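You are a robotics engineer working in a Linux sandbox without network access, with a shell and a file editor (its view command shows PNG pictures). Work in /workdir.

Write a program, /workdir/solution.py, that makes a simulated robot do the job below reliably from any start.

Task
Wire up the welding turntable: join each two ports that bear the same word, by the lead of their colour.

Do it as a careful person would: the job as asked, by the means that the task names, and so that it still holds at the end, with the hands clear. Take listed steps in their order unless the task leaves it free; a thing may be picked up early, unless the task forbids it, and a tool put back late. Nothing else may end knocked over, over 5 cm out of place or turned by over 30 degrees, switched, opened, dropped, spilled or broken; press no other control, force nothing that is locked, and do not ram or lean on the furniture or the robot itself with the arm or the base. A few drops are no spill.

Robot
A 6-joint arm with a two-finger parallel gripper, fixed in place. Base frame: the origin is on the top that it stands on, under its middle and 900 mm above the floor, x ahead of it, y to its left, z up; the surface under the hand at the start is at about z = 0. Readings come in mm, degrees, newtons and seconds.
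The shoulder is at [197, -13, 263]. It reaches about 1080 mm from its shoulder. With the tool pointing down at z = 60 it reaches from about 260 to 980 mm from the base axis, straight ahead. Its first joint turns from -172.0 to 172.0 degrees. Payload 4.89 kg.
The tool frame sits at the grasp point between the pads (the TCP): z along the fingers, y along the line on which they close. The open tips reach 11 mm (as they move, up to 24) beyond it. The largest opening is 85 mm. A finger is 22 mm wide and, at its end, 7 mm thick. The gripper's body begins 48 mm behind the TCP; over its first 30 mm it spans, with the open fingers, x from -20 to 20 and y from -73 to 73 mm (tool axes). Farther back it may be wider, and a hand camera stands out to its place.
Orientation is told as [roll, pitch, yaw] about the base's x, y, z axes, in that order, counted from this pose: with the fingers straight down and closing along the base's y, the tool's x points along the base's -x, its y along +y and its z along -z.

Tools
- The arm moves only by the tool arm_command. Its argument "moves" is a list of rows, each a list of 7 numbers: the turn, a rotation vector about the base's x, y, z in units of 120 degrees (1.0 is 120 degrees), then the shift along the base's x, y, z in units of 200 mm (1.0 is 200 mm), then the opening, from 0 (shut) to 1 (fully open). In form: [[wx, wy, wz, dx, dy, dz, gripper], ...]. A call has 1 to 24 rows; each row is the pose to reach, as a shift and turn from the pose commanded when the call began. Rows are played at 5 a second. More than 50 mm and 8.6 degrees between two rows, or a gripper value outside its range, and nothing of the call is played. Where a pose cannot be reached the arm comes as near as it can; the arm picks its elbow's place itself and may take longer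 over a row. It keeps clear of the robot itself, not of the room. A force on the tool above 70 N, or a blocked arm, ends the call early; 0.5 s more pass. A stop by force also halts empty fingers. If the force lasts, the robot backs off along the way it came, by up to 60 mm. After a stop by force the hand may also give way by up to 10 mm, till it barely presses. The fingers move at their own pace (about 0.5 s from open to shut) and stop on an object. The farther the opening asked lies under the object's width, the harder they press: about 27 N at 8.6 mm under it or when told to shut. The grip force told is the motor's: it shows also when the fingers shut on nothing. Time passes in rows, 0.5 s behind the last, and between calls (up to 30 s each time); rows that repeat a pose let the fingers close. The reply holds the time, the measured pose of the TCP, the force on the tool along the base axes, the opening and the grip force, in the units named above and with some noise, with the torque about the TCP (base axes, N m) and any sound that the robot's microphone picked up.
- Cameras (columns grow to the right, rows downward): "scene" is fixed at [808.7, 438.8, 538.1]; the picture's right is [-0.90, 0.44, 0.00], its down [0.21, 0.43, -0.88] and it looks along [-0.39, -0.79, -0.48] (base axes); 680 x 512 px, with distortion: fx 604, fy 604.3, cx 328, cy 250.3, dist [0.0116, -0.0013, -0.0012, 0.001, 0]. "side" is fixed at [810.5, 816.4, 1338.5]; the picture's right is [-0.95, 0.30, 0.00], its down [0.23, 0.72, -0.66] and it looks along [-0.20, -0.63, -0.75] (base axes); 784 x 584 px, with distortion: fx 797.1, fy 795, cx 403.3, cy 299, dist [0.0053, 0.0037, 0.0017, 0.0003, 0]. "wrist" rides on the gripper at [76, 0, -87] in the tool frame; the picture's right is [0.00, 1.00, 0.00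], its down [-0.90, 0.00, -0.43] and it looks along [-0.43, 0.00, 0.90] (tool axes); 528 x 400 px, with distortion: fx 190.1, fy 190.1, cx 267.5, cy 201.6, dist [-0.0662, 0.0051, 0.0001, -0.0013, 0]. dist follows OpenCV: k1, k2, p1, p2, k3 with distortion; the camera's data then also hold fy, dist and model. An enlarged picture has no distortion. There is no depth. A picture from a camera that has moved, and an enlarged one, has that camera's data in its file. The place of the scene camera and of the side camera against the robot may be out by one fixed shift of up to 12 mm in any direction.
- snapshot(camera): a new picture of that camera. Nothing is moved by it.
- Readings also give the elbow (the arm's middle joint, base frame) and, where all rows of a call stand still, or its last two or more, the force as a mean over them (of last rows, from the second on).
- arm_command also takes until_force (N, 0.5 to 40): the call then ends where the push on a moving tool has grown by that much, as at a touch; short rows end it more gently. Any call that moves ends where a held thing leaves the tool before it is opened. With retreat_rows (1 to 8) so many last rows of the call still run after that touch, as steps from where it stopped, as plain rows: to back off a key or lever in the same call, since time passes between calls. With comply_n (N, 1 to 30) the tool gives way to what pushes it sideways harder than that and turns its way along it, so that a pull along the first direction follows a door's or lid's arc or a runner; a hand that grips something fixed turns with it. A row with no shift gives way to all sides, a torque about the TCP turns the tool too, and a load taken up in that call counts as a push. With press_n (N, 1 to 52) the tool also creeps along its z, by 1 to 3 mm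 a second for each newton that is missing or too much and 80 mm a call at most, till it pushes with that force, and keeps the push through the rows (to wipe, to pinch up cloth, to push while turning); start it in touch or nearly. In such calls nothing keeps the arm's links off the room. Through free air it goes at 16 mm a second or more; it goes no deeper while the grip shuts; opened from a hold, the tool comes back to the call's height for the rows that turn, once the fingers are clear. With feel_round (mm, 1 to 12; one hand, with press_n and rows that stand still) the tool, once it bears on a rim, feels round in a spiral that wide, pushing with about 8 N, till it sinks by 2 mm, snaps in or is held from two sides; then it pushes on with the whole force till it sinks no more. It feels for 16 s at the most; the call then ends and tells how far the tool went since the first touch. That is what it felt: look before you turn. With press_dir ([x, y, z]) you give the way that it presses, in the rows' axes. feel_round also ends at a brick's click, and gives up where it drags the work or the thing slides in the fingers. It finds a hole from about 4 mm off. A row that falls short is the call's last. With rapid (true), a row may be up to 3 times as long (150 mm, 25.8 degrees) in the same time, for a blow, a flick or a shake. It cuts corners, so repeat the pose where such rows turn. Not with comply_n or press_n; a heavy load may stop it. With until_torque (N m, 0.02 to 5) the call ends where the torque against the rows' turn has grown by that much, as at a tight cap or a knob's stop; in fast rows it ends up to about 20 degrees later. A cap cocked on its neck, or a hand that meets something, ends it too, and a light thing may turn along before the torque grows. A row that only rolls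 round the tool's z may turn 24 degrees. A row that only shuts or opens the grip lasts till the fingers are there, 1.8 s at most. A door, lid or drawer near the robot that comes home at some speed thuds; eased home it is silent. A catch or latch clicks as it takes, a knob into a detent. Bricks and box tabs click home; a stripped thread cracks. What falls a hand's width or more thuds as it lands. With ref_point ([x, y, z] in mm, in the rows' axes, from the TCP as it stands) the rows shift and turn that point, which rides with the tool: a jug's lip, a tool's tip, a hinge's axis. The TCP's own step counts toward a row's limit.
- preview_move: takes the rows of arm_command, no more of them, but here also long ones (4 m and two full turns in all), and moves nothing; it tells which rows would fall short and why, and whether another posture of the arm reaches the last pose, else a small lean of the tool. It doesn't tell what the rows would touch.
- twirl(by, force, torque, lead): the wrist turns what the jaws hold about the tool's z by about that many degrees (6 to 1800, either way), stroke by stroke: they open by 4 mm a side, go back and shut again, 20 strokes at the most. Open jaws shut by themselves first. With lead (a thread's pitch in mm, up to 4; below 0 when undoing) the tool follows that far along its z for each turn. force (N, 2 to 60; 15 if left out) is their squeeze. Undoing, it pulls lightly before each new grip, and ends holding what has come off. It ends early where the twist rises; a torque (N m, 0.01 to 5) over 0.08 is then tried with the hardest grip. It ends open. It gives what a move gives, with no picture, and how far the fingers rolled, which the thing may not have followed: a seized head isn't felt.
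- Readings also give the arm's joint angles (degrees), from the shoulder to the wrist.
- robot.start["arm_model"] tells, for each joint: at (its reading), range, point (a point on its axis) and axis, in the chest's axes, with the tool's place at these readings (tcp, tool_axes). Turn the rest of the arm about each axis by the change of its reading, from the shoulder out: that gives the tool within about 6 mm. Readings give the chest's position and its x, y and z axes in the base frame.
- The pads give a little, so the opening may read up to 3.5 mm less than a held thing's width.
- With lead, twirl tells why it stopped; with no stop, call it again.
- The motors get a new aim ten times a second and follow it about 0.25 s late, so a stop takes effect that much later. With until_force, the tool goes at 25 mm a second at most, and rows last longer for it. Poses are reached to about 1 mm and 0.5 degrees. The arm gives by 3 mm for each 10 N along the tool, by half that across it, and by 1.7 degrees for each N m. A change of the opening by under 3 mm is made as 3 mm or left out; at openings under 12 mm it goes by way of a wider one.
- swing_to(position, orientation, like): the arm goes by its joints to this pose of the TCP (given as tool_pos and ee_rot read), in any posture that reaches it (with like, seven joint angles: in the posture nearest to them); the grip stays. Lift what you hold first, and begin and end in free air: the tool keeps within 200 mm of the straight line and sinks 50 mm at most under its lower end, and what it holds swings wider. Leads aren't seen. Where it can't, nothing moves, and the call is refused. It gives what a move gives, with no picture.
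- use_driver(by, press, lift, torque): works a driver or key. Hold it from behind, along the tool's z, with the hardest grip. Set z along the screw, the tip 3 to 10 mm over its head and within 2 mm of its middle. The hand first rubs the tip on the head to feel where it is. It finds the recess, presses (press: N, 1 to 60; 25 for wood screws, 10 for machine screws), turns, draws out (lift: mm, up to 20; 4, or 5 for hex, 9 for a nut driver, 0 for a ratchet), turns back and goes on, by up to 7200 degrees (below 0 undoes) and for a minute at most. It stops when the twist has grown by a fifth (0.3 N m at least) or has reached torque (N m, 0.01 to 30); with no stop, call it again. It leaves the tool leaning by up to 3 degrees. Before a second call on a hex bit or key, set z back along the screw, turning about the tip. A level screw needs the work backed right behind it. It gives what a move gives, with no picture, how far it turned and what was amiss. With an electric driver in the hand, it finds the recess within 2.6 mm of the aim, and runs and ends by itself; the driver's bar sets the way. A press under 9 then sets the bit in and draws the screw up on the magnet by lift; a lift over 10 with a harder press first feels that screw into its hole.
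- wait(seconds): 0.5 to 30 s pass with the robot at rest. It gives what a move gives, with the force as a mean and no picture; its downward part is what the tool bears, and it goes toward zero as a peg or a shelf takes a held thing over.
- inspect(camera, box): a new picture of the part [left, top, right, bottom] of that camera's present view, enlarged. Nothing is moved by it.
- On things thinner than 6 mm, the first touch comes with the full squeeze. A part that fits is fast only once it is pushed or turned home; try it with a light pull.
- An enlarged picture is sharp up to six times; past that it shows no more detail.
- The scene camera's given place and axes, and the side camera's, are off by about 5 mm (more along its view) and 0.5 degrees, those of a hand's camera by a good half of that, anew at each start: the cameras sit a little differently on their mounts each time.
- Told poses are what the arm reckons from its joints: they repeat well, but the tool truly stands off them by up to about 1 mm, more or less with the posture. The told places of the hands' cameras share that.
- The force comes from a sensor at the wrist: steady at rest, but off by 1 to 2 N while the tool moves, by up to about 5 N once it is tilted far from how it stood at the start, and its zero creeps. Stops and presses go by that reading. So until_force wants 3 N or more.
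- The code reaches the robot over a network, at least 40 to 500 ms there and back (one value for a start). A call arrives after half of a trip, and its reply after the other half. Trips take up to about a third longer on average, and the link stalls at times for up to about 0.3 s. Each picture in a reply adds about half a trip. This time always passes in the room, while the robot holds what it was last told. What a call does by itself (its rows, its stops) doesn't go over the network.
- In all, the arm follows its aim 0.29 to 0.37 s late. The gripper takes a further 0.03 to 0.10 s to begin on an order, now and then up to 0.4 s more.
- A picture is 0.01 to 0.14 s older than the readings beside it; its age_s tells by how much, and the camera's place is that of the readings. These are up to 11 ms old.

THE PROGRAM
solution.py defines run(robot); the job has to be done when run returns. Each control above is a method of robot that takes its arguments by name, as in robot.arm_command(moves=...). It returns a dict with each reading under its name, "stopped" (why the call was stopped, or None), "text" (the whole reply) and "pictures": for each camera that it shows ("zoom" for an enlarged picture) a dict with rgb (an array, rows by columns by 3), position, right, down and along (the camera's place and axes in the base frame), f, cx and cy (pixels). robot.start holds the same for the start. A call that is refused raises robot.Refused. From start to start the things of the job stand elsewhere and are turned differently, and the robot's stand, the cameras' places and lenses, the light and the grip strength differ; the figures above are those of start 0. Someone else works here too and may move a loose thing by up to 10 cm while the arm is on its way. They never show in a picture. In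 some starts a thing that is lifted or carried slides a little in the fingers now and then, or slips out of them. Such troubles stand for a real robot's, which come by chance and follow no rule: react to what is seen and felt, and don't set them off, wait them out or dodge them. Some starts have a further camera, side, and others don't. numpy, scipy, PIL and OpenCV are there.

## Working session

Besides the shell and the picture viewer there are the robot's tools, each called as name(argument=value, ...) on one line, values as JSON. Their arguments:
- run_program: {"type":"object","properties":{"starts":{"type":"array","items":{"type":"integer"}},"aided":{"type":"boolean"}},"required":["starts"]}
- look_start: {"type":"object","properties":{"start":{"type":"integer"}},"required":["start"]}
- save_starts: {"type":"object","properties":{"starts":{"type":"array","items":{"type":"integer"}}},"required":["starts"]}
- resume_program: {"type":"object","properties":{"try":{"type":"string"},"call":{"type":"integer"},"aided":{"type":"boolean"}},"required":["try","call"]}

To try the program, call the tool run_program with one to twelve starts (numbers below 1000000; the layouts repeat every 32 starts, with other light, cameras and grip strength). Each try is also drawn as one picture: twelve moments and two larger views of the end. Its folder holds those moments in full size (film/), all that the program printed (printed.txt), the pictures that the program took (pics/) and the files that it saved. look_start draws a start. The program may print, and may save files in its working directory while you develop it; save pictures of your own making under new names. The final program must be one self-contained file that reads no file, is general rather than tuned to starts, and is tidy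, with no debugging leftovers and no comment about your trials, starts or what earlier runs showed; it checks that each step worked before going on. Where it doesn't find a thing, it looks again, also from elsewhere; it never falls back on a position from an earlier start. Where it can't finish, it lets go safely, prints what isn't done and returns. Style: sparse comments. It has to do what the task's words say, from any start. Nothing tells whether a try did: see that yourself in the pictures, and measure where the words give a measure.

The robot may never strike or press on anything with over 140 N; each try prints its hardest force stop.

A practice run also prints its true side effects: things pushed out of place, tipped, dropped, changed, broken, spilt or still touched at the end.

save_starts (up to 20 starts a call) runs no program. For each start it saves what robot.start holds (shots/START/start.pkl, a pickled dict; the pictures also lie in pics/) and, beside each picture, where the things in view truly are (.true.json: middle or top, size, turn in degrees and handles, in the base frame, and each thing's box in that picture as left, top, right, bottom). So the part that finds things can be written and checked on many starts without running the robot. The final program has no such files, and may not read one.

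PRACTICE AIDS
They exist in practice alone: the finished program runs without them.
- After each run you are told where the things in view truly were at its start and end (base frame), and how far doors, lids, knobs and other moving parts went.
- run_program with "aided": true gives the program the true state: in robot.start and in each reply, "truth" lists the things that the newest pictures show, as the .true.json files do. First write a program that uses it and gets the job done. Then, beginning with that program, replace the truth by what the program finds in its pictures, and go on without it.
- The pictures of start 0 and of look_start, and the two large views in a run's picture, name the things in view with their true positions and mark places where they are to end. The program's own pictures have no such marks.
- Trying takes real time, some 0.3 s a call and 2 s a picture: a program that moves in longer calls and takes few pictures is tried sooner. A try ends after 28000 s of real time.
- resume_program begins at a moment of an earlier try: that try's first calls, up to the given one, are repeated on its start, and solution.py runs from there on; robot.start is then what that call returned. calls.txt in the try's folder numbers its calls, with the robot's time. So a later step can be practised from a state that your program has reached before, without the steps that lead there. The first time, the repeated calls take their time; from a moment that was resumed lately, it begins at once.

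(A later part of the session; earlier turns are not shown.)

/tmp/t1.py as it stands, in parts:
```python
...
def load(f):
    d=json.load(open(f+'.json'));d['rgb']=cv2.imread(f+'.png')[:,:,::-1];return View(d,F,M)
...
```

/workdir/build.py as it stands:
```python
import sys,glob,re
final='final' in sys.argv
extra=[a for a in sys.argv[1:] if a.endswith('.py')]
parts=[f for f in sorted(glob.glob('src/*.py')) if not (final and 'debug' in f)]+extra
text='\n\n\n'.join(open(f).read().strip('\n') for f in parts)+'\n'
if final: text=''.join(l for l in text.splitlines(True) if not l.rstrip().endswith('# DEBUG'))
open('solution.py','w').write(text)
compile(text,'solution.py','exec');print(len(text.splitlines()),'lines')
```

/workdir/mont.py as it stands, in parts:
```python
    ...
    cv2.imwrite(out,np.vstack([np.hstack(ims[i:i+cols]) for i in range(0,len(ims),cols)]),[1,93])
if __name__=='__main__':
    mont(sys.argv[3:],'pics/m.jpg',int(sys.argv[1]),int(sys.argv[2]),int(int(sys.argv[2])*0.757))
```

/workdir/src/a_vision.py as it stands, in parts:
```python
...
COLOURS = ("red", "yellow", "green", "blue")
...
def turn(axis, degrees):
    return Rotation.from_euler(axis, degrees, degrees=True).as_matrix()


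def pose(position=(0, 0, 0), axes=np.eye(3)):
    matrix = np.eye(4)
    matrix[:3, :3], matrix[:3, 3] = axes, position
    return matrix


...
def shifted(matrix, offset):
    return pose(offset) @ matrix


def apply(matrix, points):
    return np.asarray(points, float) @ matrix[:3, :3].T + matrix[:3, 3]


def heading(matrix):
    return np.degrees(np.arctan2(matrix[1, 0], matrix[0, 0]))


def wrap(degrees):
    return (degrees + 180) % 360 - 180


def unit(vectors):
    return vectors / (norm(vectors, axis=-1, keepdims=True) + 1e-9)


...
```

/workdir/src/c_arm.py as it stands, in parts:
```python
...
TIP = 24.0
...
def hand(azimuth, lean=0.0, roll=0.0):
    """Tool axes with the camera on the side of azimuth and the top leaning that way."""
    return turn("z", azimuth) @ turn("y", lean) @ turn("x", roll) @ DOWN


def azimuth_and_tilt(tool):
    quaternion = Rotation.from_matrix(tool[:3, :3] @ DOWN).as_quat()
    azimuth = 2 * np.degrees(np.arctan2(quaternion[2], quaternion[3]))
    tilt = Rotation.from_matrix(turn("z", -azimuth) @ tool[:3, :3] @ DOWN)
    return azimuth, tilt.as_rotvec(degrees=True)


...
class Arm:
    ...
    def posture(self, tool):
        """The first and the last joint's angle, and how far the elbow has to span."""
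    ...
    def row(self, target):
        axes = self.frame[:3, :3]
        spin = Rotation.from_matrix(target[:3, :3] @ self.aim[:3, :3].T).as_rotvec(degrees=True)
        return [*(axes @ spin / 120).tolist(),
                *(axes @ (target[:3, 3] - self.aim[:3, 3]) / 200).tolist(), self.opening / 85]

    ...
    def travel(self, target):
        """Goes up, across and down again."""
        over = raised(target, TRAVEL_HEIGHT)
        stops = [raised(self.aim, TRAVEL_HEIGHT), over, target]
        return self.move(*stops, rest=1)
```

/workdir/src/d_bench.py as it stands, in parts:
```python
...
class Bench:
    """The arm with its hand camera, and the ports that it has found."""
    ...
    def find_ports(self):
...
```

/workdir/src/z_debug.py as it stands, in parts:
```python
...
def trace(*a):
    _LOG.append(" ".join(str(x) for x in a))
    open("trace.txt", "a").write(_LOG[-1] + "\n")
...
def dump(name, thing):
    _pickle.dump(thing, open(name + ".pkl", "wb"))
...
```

View /workdir/pics/m.jpg

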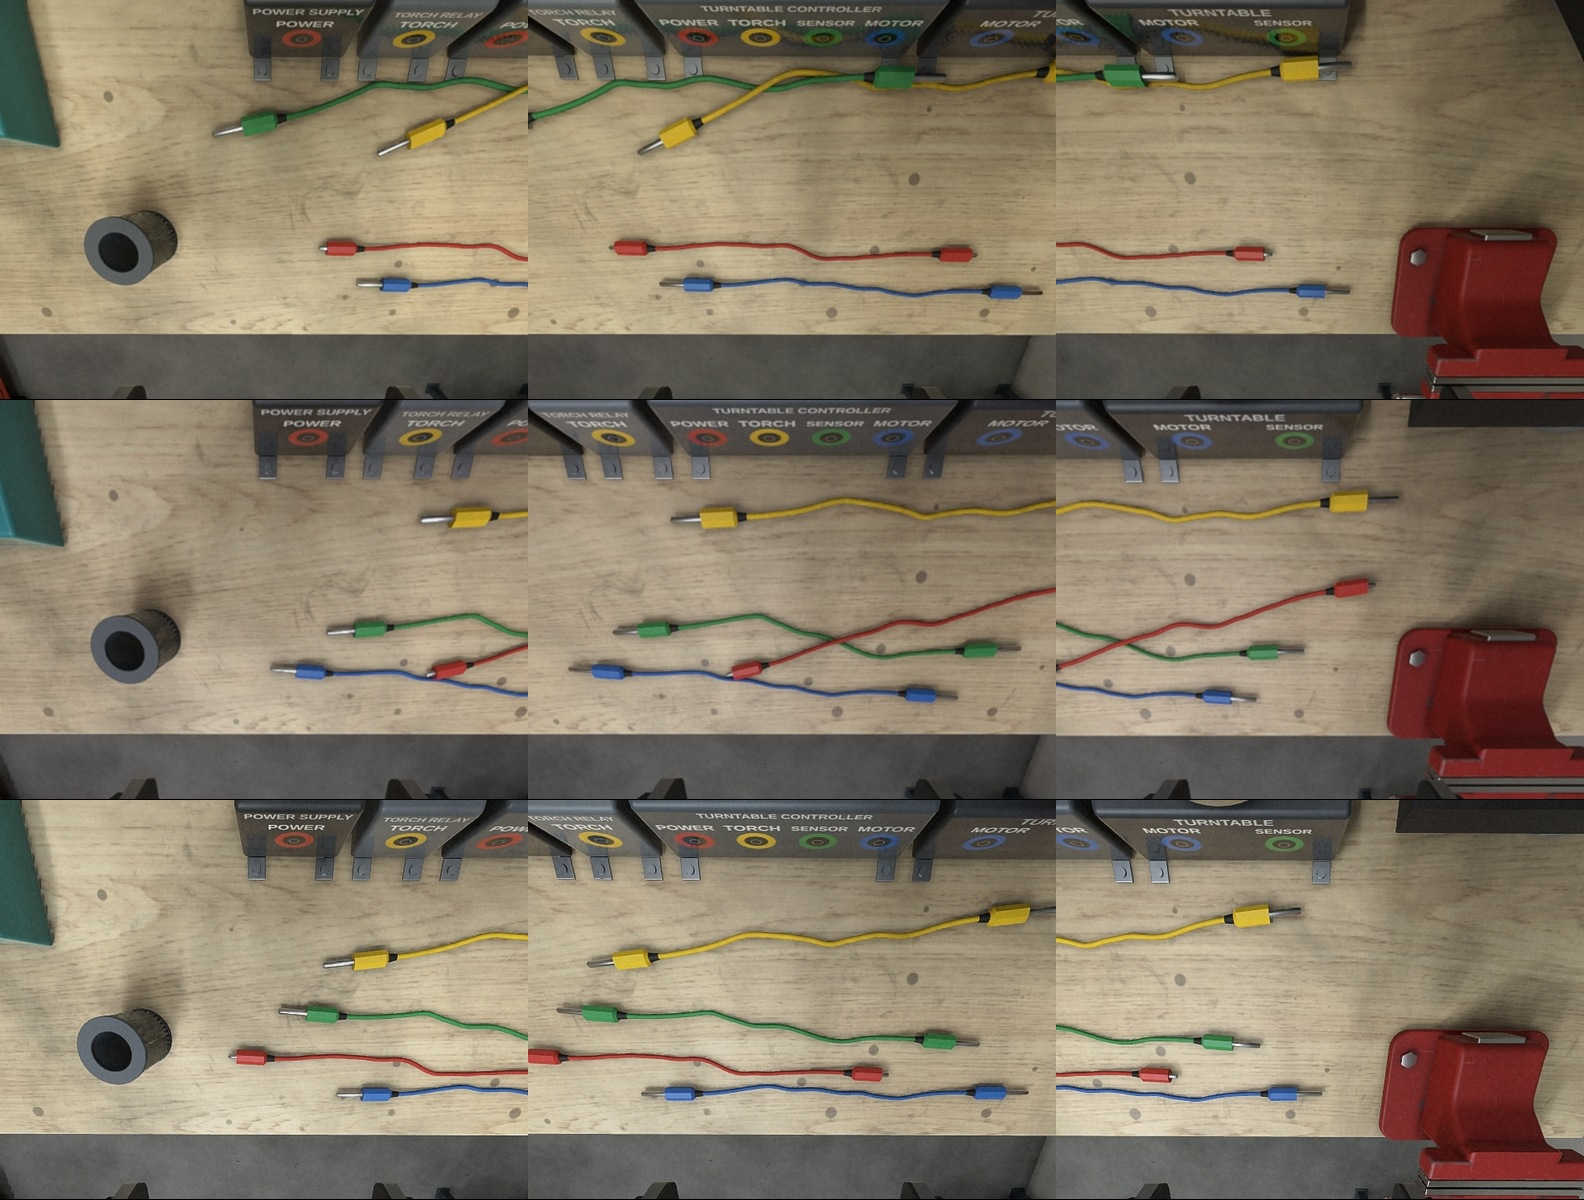

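```bash
cd /workdir; cat > exp/reach.py <<'E'
def run(robot):
    b = Bench(robot); arm = b.arm
    b.find_ports()
    y0 = b.ports['green'][1][1]
    def grasp(side, lean):
        axes = hand(180, lean) if side == 'cable' else hand(0, -lean)
        return pose(np.array([-14, 0, 1.2 + 11 * np.sin(np.radians(lean)) - 7.4]) - TIP * axes[:, 2], axes)
    def ok(*targets):
        r = robot.preview_move(moves=[arm.row(t) for t in targets])
        return r.get('would fall short')
    data = []
    first = True
    for side, az in (('cable', 0), ('pin', 180)):
        arm.travel(pose((200, 100, 175), hand(az, 20 if az == 0 else -20)))
        for port in (y0, y0 - 80, y0 - 162):
            for lean in (0, 10, 15, 20, 25, 30, 35, 40):
                res = []
                for x, z in ((60, 90), (40, 40), (-6, 40), (0, 100), (0, 150)):
                    t = pose((x, port, z), turn('z', 180)) @ grasp(side, lean)
                    r = robot.preview_move(moves=[arm.row(shifted(t, (80, 0, 0))), arm.row(t)])
                    s = r.get('would fall short')
                    if first and 'row' not in str(s): trace(r); first = False
                    res.append("%s/%d" % ('ok' if 'row' not in str(s) else s.split('short by ')[-1].split(' ')[0], arm.posture(t)[2]))
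                trace(side, round(port), lean, res)
    rng = np.random.default_rng(0)
    for az0 in (0, 90, 180, 240):
        arm.travel(pose((230, 50, 175), hand(az0)))
        for k in range(150):
            t = pose((rng.uniform(20, 260), rng.uniform(100, 340), rng.choice([30, 90, 175, 270])), hand(az0 + rng.uniform(-45, 45), rng.uniform(-30, 30)))
            r = robot.preview_move(moves=[arm.row(t)])
            data.append((t, arm.frame, arm.posture(t), r.get('would fall short')))
    dump('reach', data)
E
python3 build.py exp/reach.py
```

```text
623 lines
```

run_program(starts=[37])

```text
start 37: the program ran to its end; ended at 135 s after 866 calls; force stops 0; side effects: none; picture: runs/008_start37/film.png
truly, at the start (base frame, mm): red lead middle [555.0, 312.0, 3.0]; red plug middle [734.0, 303.0, 7.0], turned -93.0 degrees; red plug middle [377.0, 321.0, 7.0], turned -93.0 degrees; yellow lead middle [439.0, 189.0, 3.0]; yellow plug middle [626.0, 209.0, 7.0], turned -84.0 degrees; yellow plug middle [251.0, 169.0, 7.0], turned -84.0 degrees; blue lead middle [411.0, 344.0, 3.0]; blue plug middle [600.0, 346.0, 7.0], turned -90.0 degrees; blue plug middle [222.0, 342.0, 7.0], turned -90.0 degrees; green lead middle [481.0, 271.0, 3.0]; green plug middle [670.0, 258.0, 7.0], turned -94.0 degrees; green plug middle [293.0, 285.0, 7.0], turned -94.0 degrees; vice jaw middle [30.0, 390.0, 70.0], slid to 0.0 (shut 0.0, open 80.0); vice screw bar middle [30.0, 465.0, 46.0], turned to -0.0 degrees (shut 0.0, open 200.0)
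truly, at the end (base frame, mm): red lead middle [555.0, 312.0, 3.0]; red plug middle [734.0, 303.0, 7.0], turned -93.0 degrees; red plug middle [377.0, 321.0, 7.0], turned -93.0 degrees; yellow lead middle [439.0, 189.0, 3.0]; yellow plug middle [626.0, 209.0, 7.0], turned -84.0 degrees; yellow plug middle [251.0, 169.0, 7.0], turned -84.0 degrees; blue lead middle [411.0, 344.0, 3.0]; blue plug middle [600.0, 346.0, 7.0], turned -90.0 degrees; blue plug middle [222.0, 342.0, 7.0], turned -90.0 degrees; green lead middle [481.0, 271.0, 3.0]; green plug middle [670.0, 258.0, 7.0], turned -94.0 degrees; green plug middle [293.0, 285.0, 7.0], turned -94.0 degrees; right workbench drawer middle [271.0, 205.0, -122.0], slid to 0.0 (shut 0.0, open 415.0); vice jaw middle [30.0, 390.0, 70.0], slid to 0.0 (shut 0.0, open 80.0); vice screw bar middle [30.0, 465.0, 46.0], turned to -0.0 degrees (shut 0.0, open 200.0)
truly, parts that move: vice jaw slides from 0 (shut) to 80 (open) mm: 0 at the start, 0 to 0 on the way, 0 at the end; vice screw bar turns from 0 (shut) to 200 (open) degrees: -0 at the start, -0 to -0 on the way, -0 at the end; right workbench drawer slides from 0 (shut) to 415 (open) mm: 0 at the start, 0 to 0 on the way, 0 at the end; left workbench drawer slides from 0 (shut) to 415 (open) mm: 0 at the start, 0 to 0 on the way, 0 at the end
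```

```bash
cd /workdir; grep -vE "^   t" runs/008_start37/trace.txt | cut -c1-200
```

```text
centre (array([ 6.1, -1.7]), np.float64(1.2))
{'stopped': None, 'text': 'every row is in reach', 'every row is in reach': '', 'pictures': {}}
cable 234 0 ['ok/154', '38.0/115', '80.0/80', '50.0/123', 'ok/165']
cable 234 10 ['ok/193', 'ok/157', '35.0/116', 'ok/152', 'ok/188']
cable 234 15 ['ok/213', 'ok/178', '14.0/136', 'ok/168', 'ok/202']
cable 234 20 ['ok/233', 'ok/199', 'ok/156', 'ok/186', 'ok/217']
cable 234 25 ['ok/253', 'ok/220', 'ok/176', 'ok/203', 'ok/232']
cable 234 30 ['ok/273', 'ok/241', 'ok/196', 'ok/221', 'ok/247']
cable 234 35 ['ok/293', 'ok/262', 'ok/216', 'ok/239', 'ok/263']
cable 234 40 ['ok/313', 'ok/283', 'ok/237', 'ok/257', 'ok/278']
cable 154 0 ['ok/210', 'ok/182', 'ok/155', 'ok/182', 'ok/212']
cable 154 10 ['ok/243', 'ok/214', 'ok/182', 'ok/207', 'ok/235']
cable 154 15 ['ok/260', 'ok/231', 'ok/197', 'ok/221', 'ok/247']
cable 154 20 ['ok/278', 'ok/249', 'ok/213', 'ok/235', 'ok/260']
cable 154 25 ['ok/295', 'ok/267', 'ok/229', 'ok/250', 'ok/273']
cable 154 30 ['ok/313', 'ok/285', 'ok/246', 'ok/266', 'ok/287']
cable 154 35 ['ok/331', 'ok/304', 'ok/263', 'ok/281', 'ok/300']
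cable 154 40 ['ok/348', 'ok/322', 'ok/281', 'ok/297', 'ok/315']
cable 72 0 ['ok/278', 'ok/256', 'ok/235', 'ok/254', 'ok/277']
cable 72 10 ['ok/305', 'ok/282', 'ok/256', 'ok/275', 'ok/296']
cable 72 15 ['ok/320', 'ok/296', 'ok/268', 'ok/286', 'ok/306']
cable 72 20 ['ok/335', 'ok/311', 'ok/281', 'ok/298', 'ok/317']
cable 72 25 ['ok/350', 'ok/326', 'ok/294', 'ok/310', 'ok/329']
cable 72 30 ['ok/365', 'ok/342', 'ok/308', 'ok/323', 'ok/340']
cable 72 35 ['ok/380', 'ok/358', 'ok/323', 'ok/337', 'ok/352']
cable 72 40 ['ok/396', 'ok/374', 'ok/338', 'ok/350', 'ok/364']
pin 234 0 ['ok/154', '36.0/115', '81.0/80', '49.0/123', 'ok/165']
pin 234 10 ['ok/193', 'ok/157', '35.0/116', 'ok/152', 'ok/188']
pin 234 15 ['ok/213', 'ok/178', '13.0/136', 'ok/168', 'ok/202']
pin 234 20 ['ok/233', 'ok/199', 'ok/156', 'ok/186', 'ok/217']
pin 234 25 ['ok/253', 'ok/220', 'ok/176', 'ok/203', 'ok/232']
pin 234 30 ['ok/273', 'ok/241', 'ok/196', 'ok/221', 'ok/247']
pin 234 35 ['ok/293', 'ok/262', 'ok/216', 'ok/239', 'ok/263']
pin 234 40 ['ok/313', 'ok/283', 'ok/237', 'ok/257', 'ok/278']
pin 154 0 ['ok/210', 'ok/182', 'ok/155', 'ok/182', 'ok/212']
pin 154 10 ['ok/243', 'ok/214', 'ok/182', 'ok/207', 'ok/235']
pin 154 15 ['ok/260', 'ok/231', 'ok/197', 'ok/221', 'ok/247']
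pin 154 20 ['ok/278', 'ok/249', 'ok/213', 'ok/235', 'ok/260']
pin 154 25 ['ok/295', 'ok/267', 'ok/229', 'ok/250', 'ok/273']
pin 154 30 ['ok/313', 'ok/285', 'ok/246', 'ok/266', 'ok/287']
pin 154 35 ['ok/331', 'ok/304', 'ok/263', 'ok/281', 'ok/300']
pin 154 40 ['ok/348', 'ok/322', 'ok/281', 'ok/297', 'ok/315']
pin 72 0 ['ok/278', 'ok/256', 'ok/235', 'ok/254', 'ok/277']
pin 72 10 ['ok/305', 'ok/282', 'ok/256', 'ok/275', 'ok/296']
pin 72 15 ['ok/320', 'ok/296', 'ok/268', 'ok/286', 'ok/306']
pin 72 20 ['ok/335', 'ok/311', 'ok/281', 'ok/298', 'ok/317']
pin 72 25 ['ok/350', 'ok/326', 'ok/294', 'ok/310', 'ok/329']
pin 72 30 ['ok/365', 'ok/342', 'ok/308', 'ok/323', 'ok/340']
pin 72 35 ['ok/380', 'ok/358', 'ok/323', 'ok/337', 'ok/352']
pin 72 40 ['ok/396', 'ok/374', 'ok/338', 'ok/350', 'ok/364']
```

```bash
cd /workdir; python3 - <<'E'
import pickle,numpy as np,collections,re
exec(open('src/a_vision.py').read());exec(open('src/c_arm.py').read())
D=pickle.load(open('runs/008_start37/reach.pkl','rb'))
print(collections.Counter(None if d[3] is None else re.search(r'row 1: ([^;]*)',d[3]).group(1) for d in D))
rows=[]
for t,F,(slew,roll,span),s in D:
    T=F@t;sh=np.array([60,0,263.])
    a=np.radians(slew);rad=np.array([np.cos(a),np.sin(a),0]);n=np.array([-np.sin(a),np.cos(a),0])
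    W=T[:3,3]-242*T[:3,2]-sh;link=unit(np.cross(T[:3,2],n));W1=W-134*n-100*link
    rows.append((s is not None and 'body' in s,span,W1@rad,W1[2],roll,(T[:3,3]-sh)@rad,(T[:3,3]-sh)@n,t[2,3],azimuth_and_tilt(t)[1][1],s is not None))
R=np.array(rows,float)
np.set_printoptions(suppress=True,linewidth=200)
bad=R[R[:,0]>0];print(len(bad));print(bad[np.argsort(-bad[:,1])][:25].round())
import PIL.Image,PIL.ImageDraw
im=PIL.Image.new('RGB',(700,600),'white');d=PIL.ImageDraw.Draw(im)
for r in R:
    if r[9] and not r[0]: continue
    x,y=50+r[2]*1.5,500-r[3]*1.5;d.ellipse([x-3,y-3,x+3,y+3],fill='red' if r[0] else 'green')
for k in range(0,401,50): d.text((50+k*1.5,560),str(k),fill='black');d.text((5,500-k*1.5),str(k),fill='black')
im.save('pics/t.png')
E
```

```text
Counter({None: 480, "the arm would meet the robot's body": 116, 'joint 6 at its end (1 is at the shoulder)': 4})
116
[[   1.  336.  210.  262.   35.  252.  175.  270.  -17.    1.]
 [   1.  323.  189.  262.   38.  228.  182.  270.  -18.    1.]
 [   1.  317.  198.  248.   47.  301.  131.  270.    1.    1.]
 [   1.  316.  186.  256.   53.  250.  181.  270.  -14.    1.]
 [   1.  316.  218.  229.  100.  301.   22.  270.   28.    1.]
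 [   1.  312.  196.  242.  -93.  293.  196.  270.   15.    1.]
 [   1.  310.  183.  251.  -72.  276.  113.  270.   -5.    1.]
 [   1.  308.  201.  234.  139.  330.  160.  270.   -9.    1.]
 [   1.  306.  206.  227.  170.  348.  142.  270.  -11.    1.]
 [   1.  302.  170.  250.  -73.  257.   91.  270.  -11.    1.]
 [   1.  301.  178.  243.  -89.  276.   77.  270.  -14.    1.]
 [   1.  300.  160.  254.  133.  245.  118.  270.    5.    1.]
 [   1.  289.  165.  237. -109.  281.   86.  270.  -12.    1.]
 [   1.  289.  203.  205. -139.  364.   74.  270.  -21.    1.]
 [   1.  285.  170.  229.   77.  286.   59.  270.   19.    1.]
 [   1.  284.  134.  251.  118.  197.   61.  270.   20.    1.]
 [   1.  277.  119.  250.  -73.  207.   92.  270.  -10.    1.]
 [   1.  277.  119.  250.   77.  212.  166.  270.   -8.    1.]
 [   1.  270.  100.  251. -157.  194.  136.  270.    2.    1.]
 [   1.  269.  107.  247.   95.  208.  155.  270.   -5.    1.]
 [   1.  269.   66.  261.   41.  114.  178.  270.  -16.    1.]
 [   1.  263.   78.  251.  -20.  174.  132.  270.   -1.    1.]
 [   1.  260.   21.  259.   44.   77.  176.  270.  -14.    1.]
 [   1.  255.    4.  255. -131.   41.  209.  270.   23.    1.]
 [   1.  253.  117.  225.   46.  256.   90.  270.   14.    1.]]
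```

View /workdir/pics/t.png

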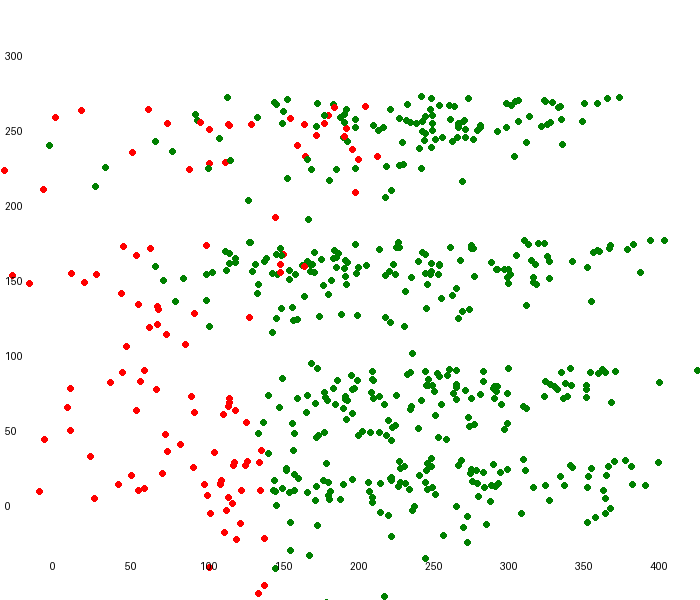

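```bash
cd /workdir; python3 - <<'E'
import pickle,numpy as np,collections,re
exec(open('src/a_vision.py').read());exec(open('src/c_arm.py').read())
D=pickle.load(open('runs/008_start37/reach.pkl','rb'))
import PIL.Image,PIL.ImageDraw
im=PIL.Image.new('RGB',(1500,1000),'white');d=PIL.ImageDraw.Draw(im)
for t,F,(slew,roll,span),s in D:
    if s is not None and 'body' not in s: continue
    if t[2,3]<100: continue
    T=F@t
    for row,P in enumerate((T[:3,3],T[:3,3]-242*T[:3,2])):
        ox=0 if t[2,3]<200 else 750
        x,y=ox+50+P[0]*1.2,row*500+520-P[1]*1.0;c='red' if s else 'green';d.ellipse([x-3,y-3,x+3,y+3],fill=c)
        if row==0:
            e=T[:2,0]*15;d.line([x,y,x+e[0],y-e[1]],fill=c)
for ox in (0,750):
  for row in (0,1):
    for k in range(0,501,50): d.text((ox+50+k*1.2,row*500+480),str(k),fill='black');d.text((ox+5,row*500+520-k),str(k),fill='black')
im.save('pics/t.png')
E
```

```text
(no output)
```

View /workdir/pics/t.png

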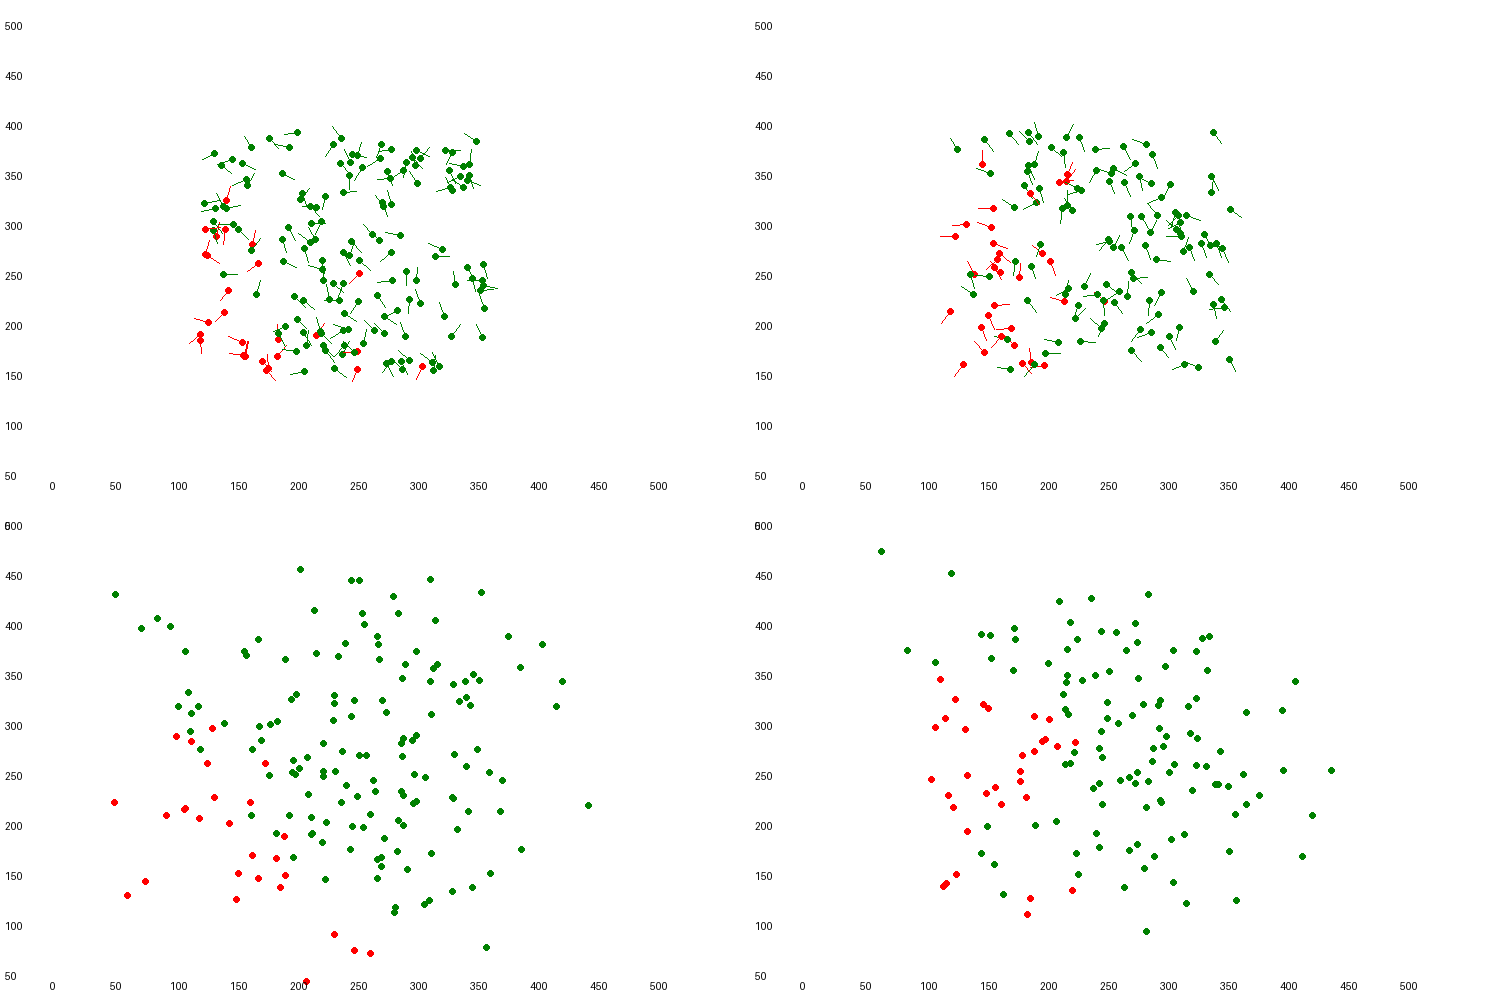

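```bash
cd /workdir; cat > /tmp/truth.py <<'E'
import json,pickle,numpy as np
exec(open('/workdir/src/a_vision.py').read())
Fs=pickle.load(open('/tmp/Fs.pkl','rb'))
def frame_of(s):
    return pose((463.6,128.2,0),turn('z',90)) if heading(Fs[s%32])>70 else pose((453.8,-273.9,0),turn('z',45))
def plugs_of(s):
    F=frame_of(s);out={}
    T=[t for c in ('side','scene','wrist') for t in json.load(open(f'/workdir/shots/{s%32}/pics/000_{c}.true.json'))['things']]
    for c in COLOURS:
        P=[]
        for t in T:
            if t['name']==c+' plug' and all(norm(np.subtract(t['centre'],q['centre']))>5 for q in P): P.append(t)
        P.sort(key=lambda t:apply(inv(F),t['centre'])[1]);res=[]
        for k,t in enumerate(P):
            p=apply(inv(F),t['centre']);az=wrap(t['yaw']+90-heading(F))
            if (az>0)!=(k==1 if len(P)==2 else p[1]>0): az=wrap(az+180)
            res.append(pose(p+turn('z',az)@X*(16.5 if c=='red' else 6.5),turn('z',az)))
        out[c]=res
    return out
if __name__=='__main__':
    for s in range(32):
        P=plugs_of(s)
        print(s,int(round(heading(frame_of(s)))),' '.join(c[0]+':'+'/'.join('%d,%d,%d'%(*apply(p,-15*X)[:2],heading(p)) for p in P[c]) for c in ('yellow','green','red') if min(apply(p,-15*X)[0] for p in P[c])<70))
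E
python3 /tmp/truth.py
```

```text
0 45 y:69,-191,-82/22,166,98
1 45 y:68,-158,-86/42,201,94
2 45 y:25,-153,-96/60,205,84
3 45 y:23,-77,-91/63,277,91 g:80,-203,-81/16,151,98
4 45 y:29,-175,-98/78,182,82
5 90 y:79,-153,-83/41,204,96
6 45 y:62,-155,-86/39,205,94
7 45 y:38,-73,-104/127,276,76
8 90 y:58,-73,-83/103,279,81 g:95,-166,-100/37,179,112
9 45 y:50,-138,-94/78,221,86 g:47,-232,-87/30,127,92
10 45 y:91,-77,-91/47,280,97 g:33,-204,-104/119,145,76
11 90 g:140,-76,-75/51,274,104
12 90 y:48,-195,-92/68,165,87
13 45 y:46,-262,-96/87,96,84 g:17,-57,-98/84,296,79
14 90 y:35,-160,-94/69,198,85
15 45 y:59,-108,-74/10,244,96 g:50,-266,-79/18,91,97
16 90 
17 45 
18 90 y:66,-169,-88/59,191,91 g:17,-64,-94/46,295,85
19 90 y:50,-261,-88/32,99,92 r:129,-360,-80/39,-12,118
20 45 y:59,-256,-86/34,103,94
21 90 y:67,-215,-92/83,144,87
22 45 g:49,-181,-87/27,179,92
23 90 y:59,-230,-89/62,130,89
24 45 y:66,-173,-87/47,186,92 g:25,-271,-92/44,89,87
25 90 y:50,-324,-94/46,35,96 g:104,-174,-90/62,182,100
26 45 y:47,-171,-87/27,189,92
27 45 y:26,-188,-95/61,170,88 r:95,-277,-83/13,70,111
28 45 y:36,-259,-95/33,101,85 g:23,-146,-94/63,211,86
29 90 y:39,-105,-90/44,255,89
30 90 y:46,-75,-87/31,285,92
31 45 y:54,-210,-91/63,151,89
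```

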